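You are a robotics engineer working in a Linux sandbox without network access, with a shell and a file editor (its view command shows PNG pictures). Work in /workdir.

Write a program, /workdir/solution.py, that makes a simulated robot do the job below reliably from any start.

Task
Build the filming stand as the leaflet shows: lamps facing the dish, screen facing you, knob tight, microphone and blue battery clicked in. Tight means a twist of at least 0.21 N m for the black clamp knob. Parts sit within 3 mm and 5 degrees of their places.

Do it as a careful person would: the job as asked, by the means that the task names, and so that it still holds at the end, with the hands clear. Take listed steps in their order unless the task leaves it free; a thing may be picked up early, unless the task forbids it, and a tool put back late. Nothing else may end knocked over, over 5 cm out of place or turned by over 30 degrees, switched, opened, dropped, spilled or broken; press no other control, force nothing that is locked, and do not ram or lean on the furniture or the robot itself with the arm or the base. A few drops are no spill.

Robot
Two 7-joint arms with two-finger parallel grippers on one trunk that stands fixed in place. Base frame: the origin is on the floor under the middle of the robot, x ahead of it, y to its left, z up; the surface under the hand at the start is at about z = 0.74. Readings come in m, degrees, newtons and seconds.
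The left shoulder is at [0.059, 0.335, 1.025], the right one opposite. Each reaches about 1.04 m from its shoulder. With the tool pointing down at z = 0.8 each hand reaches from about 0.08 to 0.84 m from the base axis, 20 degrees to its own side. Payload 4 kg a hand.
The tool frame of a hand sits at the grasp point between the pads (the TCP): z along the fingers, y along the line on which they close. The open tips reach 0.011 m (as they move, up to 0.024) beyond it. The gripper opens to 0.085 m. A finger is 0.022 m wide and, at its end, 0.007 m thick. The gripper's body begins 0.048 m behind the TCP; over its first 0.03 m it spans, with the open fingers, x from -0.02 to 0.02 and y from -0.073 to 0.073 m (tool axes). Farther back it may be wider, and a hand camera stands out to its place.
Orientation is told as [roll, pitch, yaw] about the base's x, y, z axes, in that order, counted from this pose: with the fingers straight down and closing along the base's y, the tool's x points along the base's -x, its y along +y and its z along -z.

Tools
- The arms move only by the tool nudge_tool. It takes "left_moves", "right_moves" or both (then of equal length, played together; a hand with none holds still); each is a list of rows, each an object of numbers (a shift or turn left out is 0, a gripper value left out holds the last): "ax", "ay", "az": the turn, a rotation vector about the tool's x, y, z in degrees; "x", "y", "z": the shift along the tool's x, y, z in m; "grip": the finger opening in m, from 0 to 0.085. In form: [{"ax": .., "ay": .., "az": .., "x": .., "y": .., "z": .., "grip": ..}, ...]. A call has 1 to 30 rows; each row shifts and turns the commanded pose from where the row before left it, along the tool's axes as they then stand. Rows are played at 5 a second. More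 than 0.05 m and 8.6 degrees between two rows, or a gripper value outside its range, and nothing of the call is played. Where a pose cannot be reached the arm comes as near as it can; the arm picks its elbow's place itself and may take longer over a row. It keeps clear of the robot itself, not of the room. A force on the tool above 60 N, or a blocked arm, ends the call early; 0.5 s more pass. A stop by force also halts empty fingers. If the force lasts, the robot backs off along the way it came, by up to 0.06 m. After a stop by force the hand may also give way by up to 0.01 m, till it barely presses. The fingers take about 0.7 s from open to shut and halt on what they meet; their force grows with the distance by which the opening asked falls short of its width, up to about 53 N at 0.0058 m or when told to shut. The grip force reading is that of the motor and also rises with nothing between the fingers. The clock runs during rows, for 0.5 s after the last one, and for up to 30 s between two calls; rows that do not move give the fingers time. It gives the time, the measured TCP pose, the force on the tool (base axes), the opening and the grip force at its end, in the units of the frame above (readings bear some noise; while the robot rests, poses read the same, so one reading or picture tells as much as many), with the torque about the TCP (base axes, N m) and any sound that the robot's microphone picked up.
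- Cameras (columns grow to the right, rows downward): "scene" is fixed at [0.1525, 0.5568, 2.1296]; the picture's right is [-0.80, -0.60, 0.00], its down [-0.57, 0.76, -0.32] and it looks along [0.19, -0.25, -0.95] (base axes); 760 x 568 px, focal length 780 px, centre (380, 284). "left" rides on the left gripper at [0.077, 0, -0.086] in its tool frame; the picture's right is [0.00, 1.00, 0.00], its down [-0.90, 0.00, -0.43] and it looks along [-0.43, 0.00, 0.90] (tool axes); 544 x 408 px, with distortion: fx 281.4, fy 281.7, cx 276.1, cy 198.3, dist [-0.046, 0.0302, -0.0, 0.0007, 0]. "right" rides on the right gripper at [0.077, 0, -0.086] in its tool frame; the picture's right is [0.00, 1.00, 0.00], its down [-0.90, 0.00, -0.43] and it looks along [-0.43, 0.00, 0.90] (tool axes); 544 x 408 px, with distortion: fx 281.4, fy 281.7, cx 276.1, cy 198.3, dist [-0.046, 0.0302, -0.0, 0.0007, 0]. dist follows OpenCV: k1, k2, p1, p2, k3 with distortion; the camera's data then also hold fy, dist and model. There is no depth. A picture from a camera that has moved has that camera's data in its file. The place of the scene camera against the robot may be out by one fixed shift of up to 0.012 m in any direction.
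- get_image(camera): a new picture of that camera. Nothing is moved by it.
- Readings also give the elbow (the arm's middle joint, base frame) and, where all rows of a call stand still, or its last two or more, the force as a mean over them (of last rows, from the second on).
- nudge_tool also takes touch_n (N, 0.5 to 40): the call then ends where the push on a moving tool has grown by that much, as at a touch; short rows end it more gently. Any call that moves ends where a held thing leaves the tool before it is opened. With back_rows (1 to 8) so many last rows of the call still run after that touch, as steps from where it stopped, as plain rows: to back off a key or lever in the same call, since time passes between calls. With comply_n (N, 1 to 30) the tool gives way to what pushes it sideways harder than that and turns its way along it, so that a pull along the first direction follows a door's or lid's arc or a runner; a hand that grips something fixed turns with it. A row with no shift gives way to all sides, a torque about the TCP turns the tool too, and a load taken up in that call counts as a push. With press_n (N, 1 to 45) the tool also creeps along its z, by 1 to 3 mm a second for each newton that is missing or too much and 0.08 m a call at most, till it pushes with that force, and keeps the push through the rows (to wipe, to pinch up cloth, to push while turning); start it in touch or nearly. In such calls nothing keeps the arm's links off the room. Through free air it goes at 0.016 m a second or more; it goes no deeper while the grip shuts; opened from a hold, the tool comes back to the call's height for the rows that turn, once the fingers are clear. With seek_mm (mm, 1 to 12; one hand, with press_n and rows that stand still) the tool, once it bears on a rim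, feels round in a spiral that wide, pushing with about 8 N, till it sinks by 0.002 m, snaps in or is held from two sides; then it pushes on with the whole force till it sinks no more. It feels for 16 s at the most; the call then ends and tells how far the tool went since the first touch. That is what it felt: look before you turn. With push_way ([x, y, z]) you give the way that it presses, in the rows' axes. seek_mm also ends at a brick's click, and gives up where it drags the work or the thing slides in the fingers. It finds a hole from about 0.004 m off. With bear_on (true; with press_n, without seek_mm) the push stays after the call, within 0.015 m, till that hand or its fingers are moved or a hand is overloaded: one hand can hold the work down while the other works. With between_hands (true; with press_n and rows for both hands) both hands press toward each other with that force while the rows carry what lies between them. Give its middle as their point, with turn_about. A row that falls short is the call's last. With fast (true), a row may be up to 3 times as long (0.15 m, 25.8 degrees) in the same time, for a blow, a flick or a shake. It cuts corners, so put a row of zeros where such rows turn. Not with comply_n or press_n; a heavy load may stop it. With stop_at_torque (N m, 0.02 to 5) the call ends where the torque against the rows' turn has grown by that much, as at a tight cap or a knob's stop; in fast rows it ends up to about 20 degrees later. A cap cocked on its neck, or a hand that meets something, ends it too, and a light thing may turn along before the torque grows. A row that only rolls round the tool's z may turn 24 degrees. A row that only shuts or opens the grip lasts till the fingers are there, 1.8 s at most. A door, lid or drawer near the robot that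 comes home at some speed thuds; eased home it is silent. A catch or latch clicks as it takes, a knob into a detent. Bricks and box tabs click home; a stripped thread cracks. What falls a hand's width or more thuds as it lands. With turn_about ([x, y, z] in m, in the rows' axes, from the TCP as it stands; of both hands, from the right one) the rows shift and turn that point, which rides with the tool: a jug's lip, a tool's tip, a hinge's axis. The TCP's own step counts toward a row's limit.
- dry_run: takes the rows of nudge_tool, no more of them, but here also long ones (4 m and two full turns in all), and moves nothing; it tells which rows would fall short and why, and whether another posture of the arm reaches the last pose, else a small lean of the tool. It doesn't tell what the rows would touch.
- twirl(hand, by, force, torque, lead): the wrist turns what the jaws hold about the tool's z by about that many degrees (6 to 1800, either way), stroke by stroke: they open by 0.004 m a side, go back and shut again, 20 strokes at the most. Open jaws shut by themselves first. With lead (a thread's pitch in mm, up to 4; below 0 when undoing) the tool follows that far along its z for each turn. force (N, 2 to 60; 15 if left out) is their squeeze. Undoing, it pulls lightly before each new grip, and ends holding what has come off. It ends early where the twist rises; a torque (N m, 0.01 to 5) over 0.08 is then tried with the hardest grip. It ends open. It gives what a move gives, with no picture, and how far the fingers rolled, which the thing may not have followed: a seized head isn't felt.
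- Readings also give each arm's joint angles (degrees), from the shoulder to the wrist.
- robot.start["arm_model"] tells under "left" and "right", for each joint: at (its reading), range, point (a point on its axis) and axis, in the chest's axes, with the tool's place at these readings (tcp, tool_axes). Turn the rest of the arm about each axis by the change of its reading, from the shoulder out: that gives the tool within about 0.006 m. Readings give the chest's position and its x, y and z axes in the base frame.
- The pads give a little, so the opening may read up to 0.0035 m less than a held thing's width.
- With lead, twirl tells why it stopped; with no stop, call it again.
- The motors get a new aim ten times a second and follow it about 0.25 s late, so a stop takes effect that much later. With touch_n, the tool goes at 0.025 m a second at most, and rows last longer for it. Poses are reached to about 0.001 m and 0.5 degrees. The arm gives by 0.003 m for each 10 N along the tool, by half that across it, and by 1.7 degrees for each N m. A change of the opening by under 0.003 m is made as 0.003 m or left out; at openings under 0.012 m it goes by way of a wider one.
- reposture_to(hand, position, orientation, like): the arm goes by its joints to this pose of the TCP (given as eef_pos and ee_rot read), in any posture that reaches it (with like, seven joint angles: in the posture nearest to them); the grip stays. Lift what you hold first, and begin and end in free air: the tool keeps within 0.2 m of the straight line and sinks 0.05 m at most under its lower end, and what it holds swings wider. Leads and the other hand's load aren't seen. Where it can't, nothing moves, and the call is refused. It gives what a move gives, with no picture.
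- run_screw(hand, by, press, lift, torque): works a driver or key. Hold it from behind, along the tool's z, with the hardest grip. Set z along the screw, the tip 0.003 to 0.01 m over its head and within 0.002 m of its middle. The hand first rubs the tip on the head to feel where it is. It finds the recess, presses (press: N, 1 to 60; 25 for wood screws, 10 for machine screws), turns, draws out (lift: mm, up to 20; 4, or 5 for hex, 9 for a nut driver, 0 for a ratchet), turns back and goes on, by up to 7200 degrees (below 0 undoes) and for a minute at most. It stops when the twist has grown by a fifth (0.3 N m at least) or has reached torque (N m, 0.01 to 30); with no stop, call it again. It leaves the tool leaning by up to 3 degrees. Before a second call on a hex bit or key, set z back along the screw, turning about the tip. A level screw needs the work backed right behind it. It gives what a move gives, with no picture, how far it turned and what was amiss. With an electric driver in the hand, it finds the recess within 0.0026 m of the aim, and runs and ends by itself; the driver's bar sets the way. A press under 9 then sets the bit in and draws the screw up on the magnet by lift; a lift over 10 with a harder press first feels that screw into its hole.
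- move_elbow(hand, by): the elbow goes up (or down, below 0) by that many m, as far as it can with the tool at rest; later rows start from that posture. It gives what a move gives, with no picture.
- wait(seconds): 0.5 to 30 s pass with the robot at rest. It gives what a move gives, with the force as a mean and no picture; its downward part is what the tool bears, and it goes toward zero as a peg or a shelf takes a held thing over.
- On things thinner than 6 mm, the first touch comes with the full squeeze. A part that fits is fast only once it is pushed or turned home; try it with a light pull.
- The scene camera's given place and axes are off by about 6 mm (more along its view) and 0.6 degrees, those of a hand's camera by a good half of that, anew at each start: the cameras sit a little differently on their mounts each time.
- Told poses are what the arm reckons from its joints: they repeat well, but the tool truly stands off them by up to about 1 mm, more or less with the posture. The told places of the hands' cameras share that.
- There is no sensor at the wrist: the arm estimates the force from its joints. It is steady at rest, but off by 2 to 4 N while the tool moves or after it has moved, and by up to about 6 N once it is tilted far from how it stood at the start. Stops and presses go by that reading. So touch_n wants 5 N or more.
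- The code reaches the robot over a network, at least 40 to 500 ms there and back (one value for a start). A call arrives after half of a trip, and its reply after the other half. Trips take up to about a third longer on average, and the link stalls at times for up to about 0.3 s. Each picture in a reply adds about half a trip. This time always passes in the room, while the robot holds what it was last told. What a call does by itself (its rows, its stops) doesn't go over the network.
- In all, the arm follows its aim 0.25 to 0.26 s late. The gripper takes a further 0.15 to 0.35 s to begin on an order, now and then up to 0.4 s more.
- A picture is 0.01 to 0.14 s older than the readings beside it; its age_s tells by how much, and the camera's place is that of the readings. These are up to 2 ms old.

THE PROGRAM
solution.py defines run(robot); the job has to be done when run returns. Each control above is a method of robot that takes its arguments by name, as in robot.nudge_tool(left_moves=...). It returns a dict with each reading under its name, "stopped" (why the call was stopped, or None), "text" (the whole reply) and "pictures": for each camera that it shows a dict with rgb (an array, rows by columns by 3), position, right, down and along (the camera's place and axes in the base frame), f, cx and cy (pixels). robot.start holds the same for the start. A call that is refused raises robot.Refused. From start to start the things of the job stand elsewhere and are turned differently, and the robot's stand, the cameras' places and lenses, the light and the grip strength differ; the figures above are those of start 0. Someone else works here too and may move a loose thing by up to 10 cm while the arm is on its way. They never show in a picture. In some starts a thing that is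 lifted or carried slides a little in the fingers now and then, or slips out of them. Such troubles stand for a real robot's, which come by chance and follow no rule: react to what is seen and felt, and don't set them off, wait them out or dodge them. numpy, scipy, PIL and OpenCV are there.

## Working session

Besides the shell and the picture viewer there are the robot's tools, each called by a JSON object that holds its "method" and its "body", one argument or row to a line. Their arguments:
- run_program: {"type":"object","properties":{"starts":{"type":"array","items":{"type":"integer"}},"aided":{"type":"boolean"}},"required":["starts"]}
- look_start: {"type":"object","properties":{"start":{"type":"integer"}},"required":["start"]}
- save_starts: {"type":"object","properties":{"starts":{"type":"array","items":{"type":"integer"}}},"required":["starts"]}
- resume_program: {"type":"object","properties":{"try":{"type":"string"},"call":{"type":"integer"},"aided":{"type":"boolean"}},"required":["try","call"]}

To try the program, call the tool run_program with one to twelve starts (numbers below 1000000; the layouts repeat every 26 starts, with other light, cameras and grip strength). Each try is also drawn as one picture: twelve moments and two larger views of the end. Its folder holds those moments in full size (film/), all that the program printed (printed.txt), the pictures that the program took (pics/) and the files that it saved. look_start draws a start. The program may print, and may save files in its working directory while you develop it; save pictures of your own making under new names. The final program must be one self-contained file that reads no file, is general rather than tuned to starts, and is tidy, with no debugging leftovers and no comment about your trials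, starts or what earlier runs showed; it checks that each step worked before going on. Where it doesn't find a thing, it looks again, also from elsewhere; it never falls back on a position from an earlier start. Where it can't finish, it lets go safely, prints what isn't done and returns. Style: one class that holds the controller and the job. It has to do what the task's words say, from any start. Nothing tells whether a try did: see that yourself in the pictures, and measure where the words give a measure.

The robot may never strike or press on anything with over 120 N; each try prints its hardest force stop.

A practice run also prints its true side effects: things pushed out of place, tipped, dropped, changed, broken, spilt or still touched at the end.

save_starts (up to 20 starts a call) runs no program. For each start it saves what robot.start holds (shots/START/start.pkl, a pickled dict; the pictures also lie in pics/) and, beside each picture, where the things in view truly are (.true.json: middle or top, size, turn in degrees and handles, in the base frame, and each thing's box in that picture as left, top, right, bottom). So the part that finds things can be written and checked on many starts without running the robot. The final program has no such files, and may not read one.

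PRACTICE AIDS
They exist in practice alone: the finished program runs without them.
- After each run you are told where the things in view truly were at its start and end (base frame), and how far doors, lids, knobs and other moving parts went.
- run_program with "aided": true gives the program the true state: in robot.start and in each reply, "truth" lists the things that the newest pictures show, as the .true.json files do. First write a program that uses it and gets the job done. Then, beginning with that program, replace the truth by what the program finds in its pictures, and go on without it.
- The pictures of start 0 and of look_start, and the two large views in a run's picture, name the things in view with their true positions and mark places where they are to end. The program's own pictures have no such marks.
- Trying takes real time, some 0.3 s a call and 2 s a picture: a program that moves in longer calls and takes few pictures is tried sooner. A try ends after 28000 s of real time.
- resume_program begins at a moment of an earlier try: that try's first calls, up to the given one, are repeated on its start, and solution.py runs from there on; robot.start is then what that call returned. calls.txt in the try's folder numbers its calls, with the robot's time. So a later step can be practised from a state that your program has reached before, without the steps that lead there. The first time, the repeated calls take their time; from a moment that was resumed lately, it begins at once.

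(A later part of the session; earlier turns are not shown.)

```bash
cd /workdir; ls -la; wc -l src/*.py *.py tmp/*.py
```

```text
total 60
drwxr-xr-x  9 agent agent 4096 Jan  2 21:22 .
drwxr-xr-x 22 root  root  4096 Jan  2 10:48 ..
-rw-r--r--  1 agent agent 1301 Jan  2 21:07 base_explore.py
drwxr-xr-x  2 agent agent 4096 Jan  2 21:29 data
-rw-r--r--  1 agent agent 4839 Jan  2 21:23 fitdims.py
drwxr-xr-x  2 agent agent 4096 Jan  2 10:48 pics
drwxr-xr-x  7 agent agent 4096 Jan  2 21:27 runs
drwxr-xr-x 32 agent agent 4096 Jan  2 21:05 shots
-rw-r--r--  1 agent agent 3219 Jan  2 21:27 solution.py
drwxr-xr-x  2 agent agent 4096 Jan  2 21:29 src
drwxr-xr-x  3 agent agent 4096 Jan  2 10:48 start0
drwxr-xr-x  2 agent agent 4096 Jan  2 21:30 tmp
-rw-r--r--  1 agent agent 1218 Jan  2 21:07 util.py
  358 src/a_geometry.py
  124 src/c_vision.py
   86 src/d_arm.py
   27 base_explore.py
   69 fitdims.py
   51 solution.py
   28 util.py
   14 tmp/fb.py
   22 tmp/fh.py
   12 tmp/fh2.py
   55 tmp/fp.py
   30 tmp/ft.py
   17 tmp/ik.py
   15 tmp/leaf.py
   15 tmp/mount.py
   12 tmp/ortho.py
    7 tmp/sheet.py
   14 tmp/summ.py
  956 total
```

```bash
cd /workdir; cat src/a_geometry.py src/c_vision.py src/d_arm.py
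```

```text
"""Builds the filming stand of the leaflet with two arms and their hand cameras.

Every part has a small solid model.  The models are fitted to the edges and colours in the
pictures, grasps are planned against them, and each part is looked at again before it is
taken, while it is held and after it has been put in its place.
"""
import itertools
from types import SimpleNamespace as Record

import cv2
import numpy as np
from scipy.spatial.transform import Rotation

MM = 0.001
EX, EY, EZ = np.eye(3)


# ---------------------------------------------------------------------------------------------
# Poses are 4 x 4 matrices in metres; angles are in degrees unless a name says otherwise.
# ---------------------------------------------------------------------------------------------

def unit(v):
    v = np.asarray(v, float)
    return v / np.maximum(np.linalg.norm(v, axis=-1, keepdims=True), 1e-12)


def turn(axis, degrees):
    """Rotation matrix (or matrices) about an axis."""
    return Rotation.from_rotvec(np.radians(np.asarray(degrees, float))[..., None] * unit(axis)).as_matrix()


def pose(rotation=np.eye(3), position=(0, 0, 0)):
    rotation, position = np.asarray(rotation, float), np.asarray(position, float)
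    out = np.zeros(np.broadcast_shapes(rotation.shape[:-2], position.shape[:-1]) + (4, 4))
    out[..., :3, :3], out[..., :3, 3], out[..., 3, 3] = rotation, position, 1
    return out


def at(x=0, y=0, z=0, yaw=0):
    """A pose given in millimetres."""
    return pose(turn(EZ, yaw), np.array([x, y, z]) * MM)


def inverse(t):
    r = np.swapaxes(t[..., :3, :3], -1, -2)
    return pose(r, -(r @ t[..., :3, 3:])[..., 0])


def apply(t, points):
    return np.asarray(points) @ np.swapaxes(t[..., :3, :3], -1, -2) + (t[:3, 3] if t.ndim == 2 else t[..., None, :3, 3])


def shifted(t, by):
    return pose(t[..., :3, :3], t[..., :3, 3] + by)


def twisted(t, change, about):
    """t after a turn about a point and a shift; change = rotation vector (radians) and shift."""
    r = Rotation.from_rotvec(change[:3]).as_matrix()
    return pose(r, about - r @ about + change[3:]) @ t


def angle_of(r):
    return np.degrees(np.arccos(np.clip((np.trace(r[..., :3, :3], axis1=-2, axis2=-1) - 1) / 2, -1, 1)))


def angle_between(a, b):
    return np.degrees(np.arccos(np.clip(np.sum(unit(a) * unit(b), -1), -1, 1)))


def swing(a, b):
    """The shortest rotation that takes direction a to direction b."""
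    axis = np.cross(a, b)
    if np.linalg.norm(axis) < 1e-9:
        axis = np.cross(a, np.eye(3)[np.argmin(np.abs(a))])
    return turn(axis, angle_between(a, b))


def heading(v):
    return np.degrees(np.arctan2(v[1], v[0]))


def wrapped(degrees):
    return (degrees + 180) % 360 - 180


# ---------------------------------------------------------------------------------------------
# Solid models: blocks less pockets, turned profiles and painted patches, given in millimetres.
# ---------------------------------------------------------------------------------------------

RIDGE, GROOVE, SMOOTH, PAINTED = range(4)


def block(width, depth, bottom, top, x=0, y=0):
    return np.array([[x - width / 2, y - depth / 2, bottom], [x + width / 2, y + depth / 2, top]], float)


def filled_cells(blocks, pockets):
    """Cuts space at every face and tells which cells are solid."""
    every = np.array(list(blocks) + list(pockets))
    cuts = [np.unique(every[:, :, a].round(6)) for a in range(3)]
    middles = np.stack(np.meshgrid(*[(c[1:] + c[:-1]) / 2 for c in cuts], indexing='ij'), -1)
    solid = np.zeros(middles.shape[:3], bool)
    for boxes, value in ((blocks, True), (pockets, False)):
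        for low, high in boxes:
            solid[((middles > low) & (middles < high)).all(-1)] = value
    return cuts, solid


def cell_edges(cuts, solid):
    """Straight edges as (start, end, normal, other normal, kind)."""
    edges = []
    for a in range(3):
        b, c = (a + 1) % 3, (a + 2) % 3
        s = np.pad(solid, 1).transpose(b, c, a).astype(int)
        code = s[:-1, :-1] + 2 * s[1:, :-1] + 4 * s[:-1, 1:] + 8 * s[1:, 1:]
        for quadrant, kind in itertools.product(range(4), (RIDGE, GROOVE)):
            change = np.diff((code == (1 << quadrant if kind == RIDGE else 15 - (1 << quadrant))).astype(int))
            side = -1 if kind == RIDGE else 1
            normals = side * (2 * (quadrant & 1) - 1) * np.eye(3)[b], side * ((quadrant & 2) - 1) * np.eye(3)[c]
            for (i, j, first), (_, _, last) in zip(np.argwhere(change > 0), np.argwhere(change < 0)):
                ends = np.zeros((2, 3))
                ends[:, b], ends[:, c], ends[:, a] = cuts[b][i], cuts[c][j], cuts[a][[first, last]]
                edges.append((*ends, *normals, kind))
    return edges


def merged_cells(cuts, solid):
    """Few boxes that together fill the solid cells."""
    left, boxes = solid.copy(), []
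    while left.any():
        low = np.argwhere(left.transpose(2, 0, 1))[0][[1, 2, 0]]
        high = low + 1
        for a in range(3):
            while high[a] < solid.shape[a] and solid[tuple(map(slice, low, high + np.eye(3, dtype=int)[a]))].all():
                high[a] += 1
        left[tuple(map(slice, low, high))] = False
        boxes.append([[cuts[a][end[a]] for a in range(3)] for end in (low, high)])
    return boxes


def face_points(low, high, step):
    """Points and normals on the six faces of a box."""
    for a, side in itertools.product(range(3), (0, 1)):
        counts = np.maximum(((high - low) / step).round().astype(int), 1)
        ticks = [low[k] + (np.arange(counts[k]) + 0.5) / counts[k] * (high[k] - low[k]) for k in range(3)]
        ticks[a] = np.array([(low, high)[side][a]])
        yield np.stack(np.meshgrid(*ticks), -1).reshape(-1, 3), (2 * side - 1) * np.eye(3)[a]


def lathe(profile, paints=None, x=0, y=0, cores=(), facets=36):
    """A turned body: (radius, height) from its bottom outward and up; cores are solid drums in it."""
    return Record(profile=np.array(profile, float), paints=paints, centre=np.array([x, y, 0.0]),
                  cores=cores, facets=facets)


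def lathe_surface(body, paint, step):
    """Edges and painted surface points of a turned body."""
    edges, skin = [], []
    ring = lambda offset: turn(EZ, (np.arange(body.facets + 1) + offset) * 360 / body.facets)
    corner, middle = ring(0), ring(0.5)
    points = np.c_[body.profile[:, 0], np.zeros(len(body.profile)), body.profile[:, 1]]
    along = unit(np.diff(points, axis=0))
    normals = np.cross(EY, along)
    paints = body.paints or [paint] * len(along)
    for i, normal in enumerate(normals):
        a, b = points[i], points[i + 1]
        rows = max(int(round(np.linalg.norm(b - a) / step)), 1)
        for p in a + (np.arange(rows)[:, None] + 0.5) / rows * (b - a):
            count = max(int(2 * np.pi * p[0] / step), 3)
            around = turn(EZ, np.arange(count) * 360 / count)
            skin.append((around @ p + body.centre, around @ normal, paints[i]))
        for k in range(body.facets):
            if normal[0] > 0.05:
                edges.append((corner[k + 1] @ a + body.centre, corner[k + 1] @ b + body.centre,
                              middle[k] @ normal, middle[k + 1] @ normal, SMOOTH))
            if i:
                bend = angle_between(normals[i - 1], normal)
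                hollow = along[i] @ normals[i - 1] > 1e-6
                kind = (GROOVE if hollow else RIDGE) if bend > 38 else PAINTED if paints[i] != paints[i - 1] else SMOOTH
                if kind != SMOOTH or not hollow:
                    wide = a * [1 / np.cos(np.pi / body.facets), 1, 1]
                    edges.append((corner[k] @ wide + body.centre, corner[k + 1] @ wide + body.centre,
                                  middle[k] @ normals[i - 1], middle[k] @ normal, kind))
    return edges, skin


def patch(centre, across, up, paint, oval=False):
    """A flat painted mark; across and up are its half axes, and it faces along across x up."""
    return Record(centre=np.array(centre, float), across=np.array(across, float), up=np.array(up, float),
                  paint=paint, oval=oval)


def patch_surface(mark, step):
    normal = unit(np.cross(mark.across, mark.up))
    angles = np.radians(np.arange(0, 361, 30) if mark.oval else np.arange(45, 406, 90))
    reach = 1.03 if mark.oval else np.sqrt(2)
    rim = mark.centre + reach * (np.cos(angles)[:, None] * mark.across + np.sin(angles)[:, None] * mark.up)
    counts = [max(int(2 * np.linalg.norm(half) / step), 2) for half in (mark.across, mark.up)]
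    u, v = [g.reshape(-1, 1) for g in np.meshgrid(*[(np.arange(n) + 0.5) * 2 / n - 1 for n in counts])]
    points = (mark.centre + u * mark.across + v * mark.up)[(np.hypot(u, v)[:, 0] < 0.9) | (not mark.oval)]
    return [(a, b, normal, normal, PAINTED) for a, b in zip(rim, rim[1:])], [(points, normal, mark.paint)]


def under_patch(mark, points):
    offset = points - mark.centre
    u, v = offset @ mark.across / (mark.across @ mark.across), offset @ mark.up / (mark.up @ mark.up)
    return (np.abs(offset @ unit(np.cross(mark.across, mark.up))) < 1.5) & (np.maximum(abs(u), abs(v)) < 1.15)


def drum_boxes(radius, bottom, top, x=0, y=0):
    """Four boxes whose union is the octagon round a drum."""
    half = np.array([radius, radius * np.tan(np.pi / 8), (top - bottom) / 2]) * MM
    return [(at(x, y, (top + bottom) / 2, yaw), half) for yaw in (0, 45, 90, 135)]


def box_set(boxes):
    """Boxes as arrays of poses and half sizes."""
    return Record(poses=np.array([b[0] for b in boxes]).reshape(-1, 4, 4),
                  halves=np.array([b[1] for b in boxes]).reshape(-1, 3))


def as_box(ends):
    return at(*np.mean(ends, axis=0)), (np.array(ends[1]) - ends[0]) / 2 * MM


def within(points, boxes):
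    inside = np.zeros(len(points), bool)
    for low, high in boxes:
        inside |= ((points > low) & (points < high)).all(1)
    return inside


def lit_sides(middles, normal, other, kind, blocks, rims_above):
    """For each edge the way onto its brighter side, where that is known: a rim outshines its pocket."""
    lit = np.zeros_like(middles)
    for a, b in ((normal, other), (other, normal)):
        rim = within(middles + 0.3 * (b - a), blocks) & ~within(middles + 0.3 * (a - b), blocks)
        rim |= (a[:, 2] > 0.9) & (middles[:, 2] > rims_above)
        lit[rim & (kind == RIDGE)] = -b[rim & (kind == RIDGE)]
    return lit


def make_shape(paint, blocks=(), pockets=(), lathes=(), patches=(), step=2.5, rims_above=np.inf):
    edges, skin, solids = [], [], []
    if len(blocks):
        cuts, solid = filled_cells(blocks, pockets)
        edges += cell_edges(cuts, solid)
        solids = merged_cells(cuts, solid)
        for low, high in blocks:
            for points, normal in face_points(low, high, 1.5 * step):
                bare = ~within(points + 0.1 * normal, blocks)
                for mark in patches:
                    bare &= ~under_patch(mark, points)
                hole = within(points - 0.1 * normal, pockets)
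                skin.append((points[bare & ~hole], normal, paint))
    for body in lathes:
        more_edges, more_skin = lathe_surface(body, paint, 1.5 * step)
        edges, skin = edges + more_edges, skin + more_skin
    for mark in patches:
        more_edges, more_skin = patch_surface(mark, 1.5 * step)
        edges, skin = edges + more_edges, skin + more_skin
    skin = [s for s in skin if s[2] and len(s[0])]
    start, end, normal, other, kind = map(np.array, zip(*edges))
    lengths = np.linalg.norm(end - start, axis=1)
    counts = np.maximum((lengths / step).round().astype(int), 1)
    line = np.repeat(np.arange(len(counts)), counts)
    share = np.concatenate([(np.arange(n) + 0.5) / n for n in counts])
    drums = [(*core, *body.centre[:2]) for body in lathes for core in body.cores]
    corners = np.vstack([start, end]) * MM
    middle = (corners.min(0) + corners.max(0)) / 2
    return Record(
        paint=paint, lines=np.stack([start, end], 1) * MM, line=line, share=share,
        points=(start[line] + share[:, None] * (end - start)[line]) * MM, tangents=unit(end - start)[line],
        normals=np.stack([normal, other])[:, line], kinds=kind[line], lengths=(lengths / counts)[line] * MM,
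        lit=lit_sides((start + end) / 2, normal, other, kind, blocks, rims_above)[line],
        skin=np.vstack([s[0] for s in skin]) * MM,
        skin_normals=np.vstack([np.broadcast_to(s[1], s[0].shape) for s in skin]),
        skin_paints=np.concatenate([[s[2]] * len(s[0]) for s in skin]),
        solids=box_set([as_box(b) for b in solids]), drums=np.array(drums).reshape(-1, 5) * MM,
        hull=box_set([as_box(b) for b in blocks] + [b for d in drums for b in drum_boxes(*d)]),
        corners=np.unique(corners.round(6), axis=0), middle=middle,
        radius=np.linalg.norm(corners - middle, axis=1).max())


def placed(boxes, t):
    return Record(poses=t @ boxes.poses, halves=boxes.halves)


def joined(sets):
    sets = list(sets) + [box_set([])]
    return Record(poses=np.concatenate([s.poses for s in sets]), halves=np.concatenate([s.halves for s in sets]))


def boxes_hide(boxes, eye, points, slack=0.4 * MM):
    """Whether boxes stand between the eye and each point."""
    if not len(boxes.poses) or not len(points):
        return np.zeros(len(points), bool)
    rotations, halves = boxes.poses[:, :3, :3], boxes.halves[:, None] - slack
    origin = (eye - boxes.poses[:, None, :3, 3]) @ rotations
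    rays = (points - eye) @ rotations
    rays = np.where(np.abs(rays) < 1e-9, 1e-9, rays)
    spread, centre = np.abs(halves / rays), -origin / rays
    enter, leave = (centre - spread).max(-1), (centre + spread).min(-1)
    return ((enter < leave) & (enter < 1) & (leave > 0)).any(0)


def drums_hide(drums, eye, points, slack=0.4 * MM):
    """Whether upright drums (radius, bottom, top, x, y) stand between the eye and each point."""
    hidden = np.zeros(len(points), bool)
    rays = points - eye
    rise = np.where(np.abs(rays[:, 2]) < 1e-9, 1e-9, rays[:, 2])
    for radius, bottom, top, x, y in drums:
        origin = eye[:2] - (x, y)
        a, b = np.sum(rays[:, :2] ** 2, 1) + 1e-15, rays[:, :2] @ origin
        root = np.sqrt(np.maximum(b * b - a * (origin @ origin - (radius - slack) ** 2), 0))
        low, high = (bottom + slack - eye[2]) / rise, (top - slack - eye[2]) / rise
        enter = np.maximum((-b - root) / a, np.minimum(low, high))
        leave = np.minimum((-b + root) / a, np.maximum(low, high))
        hidden |= (enter < leave) & (enter < 1) & (leave > 0)
    return hidden


def shape_hides(shape, t, eye, points):
    back = inverse(t)
    eye, points = apply(back, eye), apply(back, points)
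    return boxes_hide(shape.solids, eye, points) | drums_hide(shape.drums, eye, points)


def box_gaps(moving, frames, fixed, beyond=0.03):
    """Least gap between a set of boxes, put at each of the frames, and a fixed set (below 0: overlap)."""
    frames = np.reshape(frames, (-1, 4, 4))
    gaps = np.full(len(frames), beyond)
    if not len(fixed.poses) or not len(moving.poses):
        return gaps
    reach = np.linalg.norm(moving.halves, axis=1)
    for first in range(0, len(frames), 200):
        poses = frames[first:first + 200, None] @ moving.poses
        centres = poses[..., :3, 3].reshape(-1, 3)
        local = (centres[None] - fixed.poses[:, None, :3, 3]) @ fixed.poses[:, :3, :3]
        apart = np.linalg.norm(np.maximum(np.abs(local) - fixed.halves[:, None], 0), axis=-1)
        j, f, i = np.nonzero(apart.reshape(len(apart), len(poses), -1) < reach + beyond)
        offset = local.reshape(len(apart), len(poses), -1, 3)[j, f, i]
        r = np.swapaxes(fixed.poses[j, :3, :3], 1, 2) @ poses[f, i, :3, :3]
        a, b, size = fixed.halves[j], moving.halves[i], np.abs(r)
        gap = np.maximum((np.abs(offset) - a - np.einsum('nij,nj->ni', size, b)).max(1, initial=-1),
                         (np.abs(np.einsum('nij,ni->nj', r, offset)) - b - np.einsum('nij,ni->nj', size, a)).max(1, initial=-1))
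        near = np.nonzero(gap < beyond)[0]
        offset, r, a, b, size, gap = offset[near], r[near], a[near], b[near], size[near], gap[near]
        for p, q in itertools.product(range(3), repeat=2):
            p1, p2, q1, q2 = (p + 1) % 3, (p + 2) % 3, (q + 1) % 3, (q + 2) % 3
            length = np.hypot(r[:, p1, q], r[:, p2, q])
            span = (np.abs(offset[:, p2] * r[:, p1, q] - offset[:, p1] * r[:, p2, q])
                    - a[:, p1] * size[:, p2, q] - a[:, p2] * size[:, p1, q]
                    - b[:, q1] * size[:, p, q2] - b[:, q2] * size[:, p, q1])
            gap = np.where(length > 0.05, np.maximum(gap, span / np.maximum(length, 0.05)), gap)
        np.minimum.at(gaps, first + f[near], gap)
    return gaps


# ---------------------------------------------------------------------------------------------
# Pictures, and fitting the models to their edges.
# ---------------------------------------------------------------------------------------------

def camera_pose(picture):
    axes = np.stack([picture['right'], picture['down'], picture['along']], 1)
    return pose(Rotation.from_matrix(axes).as_matrix(), picture['position'])


def make_view(picture, hand=None, opening=0.085):
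    """A picture with its camera; `told` is the camera's place as the robot gives it."""
    image = cv2.GaussianBlur(np.ascontiguousarray(picture['rgb']).astype(np.float32), (0, 0), 0.6)
    told = camera_pose(picture)
    return Record(image=image, told=told, camera=told, hand=hand, opening=opening, tool=None, blinds=box_set([]),
                  focal=np.array([picture['f'], picture.get('fy', picture['f'])]),
                  centre=np.array([picture['cx'], picture['cy']]) - 0.5,
                  dist=np.array(picture.get('dist', [0] * 5), float), size=np.array(image.shape[1::-1]),
                  distances=None, colours=None)


def project(view, points):
    """Pixels of points, and their depths."""
    local = (points - view.camera[:3, 3]) @ view.camera[:3, :3]
    depth = local[..., 2]
    x, y = np.moveaxis(np.clip(local[..., :2] / np.maximum(depth, 1e-3)[..., None], -2, 2), -1, 0)
    k1, k2, p1, p2, k3 = view.dist
    r2 = x * x + y * y
    gain = 1 + r2 * (k1 + r2 * (k2 + r2 * k3))
    bent = np.stack([x * gain + 2 * p1 * x * y + p2 * (r2 + 2 * x * x),
                     y * gain + 2 * p2 * x * y + p1 * (r2 + 2 * y * y)], -1)
    return bent * view.focal + view.centre, depth


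def in_picture(view, pixels, depth, border=3):
    return (depth > 0.02) & ((pixels > border) & (pixels < view.size - 1 - border)).all(-1)


def sampled(image, pixels):
    """Values of an image at an (n, m, 2) array of pixels."""
    pixels = pixels.astype(np.float32)
    return cv2.remap(image, pixels[..., 0], pixels[..., 1], cv2.INTER_LINEAR, borderMode=cv2.BORDER_REPLICATE)


def facing_weights(shape, eye):
    """How well each edge sample should show from an eye (or eyes) given in the shape's frame."""
    sight = unit(eye[..., None, :] - shape.points)
    a, b = np.sum(sight * shape.normals[0], -1), np.sum(sight * shape.normals[1], -1)
    high, low = np.maximum(a, b), np.minimum(a, b)
    ridge = np.where(high > 0.03, np.where(np.abs(low) < 0.1, 0.5, 1.0), 0)
    return np.choose(shape.kinds, [ridge, 0.3 * (low > 0.15), 1.0 * (high * low < 0), 1.0 * (low > 0.15)])


def hidden(view, points, others):
    """Whether the hand or other things, given as (shape, pose), hide each point."""
    eye = view.camera[:3, 3]
    out = boxes_hide(view.blinds, eye, points, 0)
    if len(points):
        middle = points.mean(0)
        way, spread = middle - eye, np.linalg.norm(points - middle, axis=1).max()
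        for shape, t in others:
            offset = apply(t, shape.middle) - eye
            nearest = np.clip(offset @ way / (way @ way), 0, 1) * way
            if np.linalg.norm(offset - nearest) < shape.radius + spread:
                out |= shape_hides(shape, t, eye, points)
    return out


def visible_edges(view, shape, t, others=()):
    """Indices and weights of the edge samples that a view shows."""
    eye = view.camera[:3, 3]
    weights = facing_weights(shape, apply(inverse(t), eye))
    index = np.nonzero(weights)[0]
    points = apply(t, shape.points[index])
    keep = in_picture(view, *project(view, points))
    index, points = index[keep], points[keep]
    index = index[~hidden(view, points, [(shape, t), *others])]
    return index, weights[index]


def edge_frames(view, points, tangents):
    """Pixels of edge points, the edge's direction and normal there, and pixels per metre along it."""
    pixels = project(view, points)[0]
    step = project(view, points + tangents * 1e-4)[0] - pixels
    along = unit(step)
    return pixels, along, along[..., ::-1] * (-1, 1), np.linalg.norm(step, axis=-1) / 1e-4


def edge_offsets(view, pixels, along, normal, reach, rising):
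    """Distance along the normal to the likeliest edge in the picture, and how distinct that is (0 to 1)."""
    steps = np.arange(-np.ceil(reach) - 1.5, np.ceil(reach) + 1.6, 0.5)
    line = pixels[:, None] + steps[:, None] * normal[:, None]
    profile = sum(sampled(view.image, line + side * along[:, None]) for side in (-1.2, 0, 1.2)) / 3
    change = profile[:, 2:] - profile[:, :-2]
    slope = np.linalg.norm(change, axis=-1) * np.where(change.sum(-1) * rising[:, None] < 0, 0.1, 1)
    level = profile[:, 1:-1].mean(-1)
    before, here, after = slope[:, :-2], slope[:, 1:-1], slope[:, 2:]
    contrast = (here / (0.05 * level[:, 1:-1] + 3.5)) ** 2
    strength = np.where((here >= before) & (here > after), contrast / (1 + contrast), 0)
    places = steps[2:-2] + 0.25 * (before - after) / np.minimum(before - 2 * here + after, -1e-6)
    best = np.argmax(strength * (1 + 0.1 * np.log1p(contrast)) / (1 + (places / reach * 1.5) ** 2), axis=1)
    rows = np.arange(len(best))
    return np.where(strength[rows, best] > 0, places[rows, best], reach), strength[rows, best]


def edge_terms(view, shape, t, seen, reach):
    """For the seen edge samples: world points, gradient of their offset, offset, distinctness and length."""
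    index, weights = seen
    points = apply(t, shape.points[index])
    pixels, along, normal, scale = edge_frames(view, points, shape.tangents[index] @ t[:3, :3].T)
    gradient = np.stack([np.sum((project(view, points + e * 1e-5)[0] - pixels) * normal, 1) for e in np.eye(3)], 1) / 1e-5
    rising = np.sum(gradient * (shape.lit[index] @ t[:3, :3].T), 1)
    offsets, strength = edge_offsets(view, pixels, along, normal, reach, rising)
    return Record(points=points, gradient=gradient, offsets=offsets, strength=strength, pixels=pixels,
                  normal=normal, lengths=weights * scale * shape.lengths[index])


def robust_weights(terms, reach):
    return np.minimum(terms.lengths / 4, 1) * terms.strength / (1 + (terms.offsets / (0.3 * reach)) ** 2) ** 2


def motion_rows(terms, about):
    return np.hstack([np.cross(terms.points - about, terms.gradient), terms.gradient])


# ---------------------------------------------------------------------------------------------
# The hand's shape and the arm's kinematics.
# ---------------------------------------------------------------------------------------------

OPEN = 0.085
DOWN = np.diag([-1.0, 1.0, -1.0])
MOUNT = pose(np.stack([EY, turn(EY, -25.5) @ -EX, turn(EY, -25.5) @ EZ], 1), (0.077, 0, -0.086))


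def tip_reach(opening):
    """How far the fingertips stand beyond the TCP at an opening."""
    return 0.011 - 0.044 + np.sqrt(0.0575 ** 2 - (np.asarray(opening) / 2 - 0.0055) ** 2)


def bar(start, end, width, thickness):
    """A box between two points of the tool's y-z plane (millimetres)."""
    start, end = np.array([0, *start]) * MM, np.array([0, *end]) * MM
    return pose(swing(EZ, unit(end - start)), (start + end) / 2), np.array([width * MM, thickness * MM, np.linalg.norm(end - start)]) / 2


def finger_boxes(opening):
    """The two finger ends in the tool frame."""
    gap, tip = opening / MM / 2, tip_reach(opening) / MM
    pads = [block(22, 7, tip - 37.5, tip, 0, side * (gap + 3.5)) for side in (-1, 1)]
    backs = [block(17, 7, tip - 40, tip - 6, 0, side * (gap + 10)) for side in (-1, 1)]
    return box_set([as_box(b) for b in pads + backs])


def link_boxes(opening):
    """The fingers' links and the palm in the tool frame."""
    gap, tip = opening / MM / 2, tip_reach(opening) / MM
    crank = [np.interp(gap, (0, 20, 42.5), values) for values in ((58, 64, 66), (-66, -80, -96))]
    boxes = [as_box(block(38, 44, -70, -48)), as_box(block(38, 88, -100, -66))]
    for side in np.array([(-1, 1), (1, 1)]):
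        boxes += [bar(side * (gap + 8, tip - 41), side * (13, -84), 38, 13),
                  bar(side * (gap + 6, tip - 42), side * (gap + 33, tip - 51), 28, 14),
                  bar(side * (gap + 28, tip - 48), side * crank, 22, 14)]
    return box_set(boxes)


WRIST = box_set([as_box(block(76, 76, -160, -97)), as_box(block(88, 88, -355, -160)), as_box(block(22, 34, -124, -81, -44)),
                 as_box(block(36, 96, -180, -143, 50)), as_box(block(36, 10, -128, -102, 54)),
                 (MOUNT @ at(z=-14), np.array([14, 14, 14]) * MM)])


def hand_boxes(opening):
    return joined([finger_boxes(opening), link_boxes(opening), WRIST])


def make_arm(model, chest):
    """The joints of an arm in the base frame, from the robot's own description of it."""
    return Record(zero=np.array(model['at']), limits=np.array(model['range']).T,
                  points=apply(chest, model['point']), axes=unit(model['axis']) @ chest[:3, :3].T,
                  tool=chest @ pose(Rotation.from_matrix(np.transpose(model['tool_axes'])).as_matrix(), model['tcp']))


def forward(arm, joints):
    """Tool poses, joint points and joint axes for an (n, 7) array of joint angles."""
    steps = turn(arm.axes, joints - arm.zero)
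    r, p = np.eye(3), np.zeros((len(joints), 3))
    points, axes = [], []
    for k in range(7):
        points.append(r @ arm.points[k] + p)
        r = r @ steps[:, k]
        axes.append(r @ arm.axes[k])
        p = points[-1] - r @ arm.points[k]
    return pose(r, p) @ arm.tool, np.stack(points, 1), np.stack(axes, 1)


def pose_errors(now, wanted):
    turns = Rotation.from_matrix(wanted[:, :3, :3] @ np.swapaxes(now[:, :3, :3], 1, 2)).as_rotvec()
    return np.hstack([wanted[:, :3, 3] - now[:, :3, 3], turns])


def joint_step(arm, joints, wanted, rest=None, weights=np.ones(7)):
    """One damped least-squares step toward tool poses; spare freedom is spent on nearing `rest`."""
    now, points, axes = forward(arm, joints)
    error = pose_errors(now, wanted)
    jacobian = np.swapaxes(np.concatenate([np.cross(axes, now[:, None, :3, 3] - points), axes], 2), 1, 2)
    drift = np.zeros_like(joints) if rest is None else 0.3 * np.radians(rest - joints)
    back = np.swapaxes(jacobian * weights, 1, 2)
    residual = (error - np.einsum('nij,nj->ni', jacobian, drift))[..., None]
    step = drift + (back @ np.linalg.solve(jacobian * weights @ np.swapaxes(jacobian, 1, 2) + 1e-4 * np.eye(6), residual))[..., 0]
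    return joints + np.degrees(step / np.maximum(np.abs(step).max(1, keepdims=True) / 0.5, 1)), error
```

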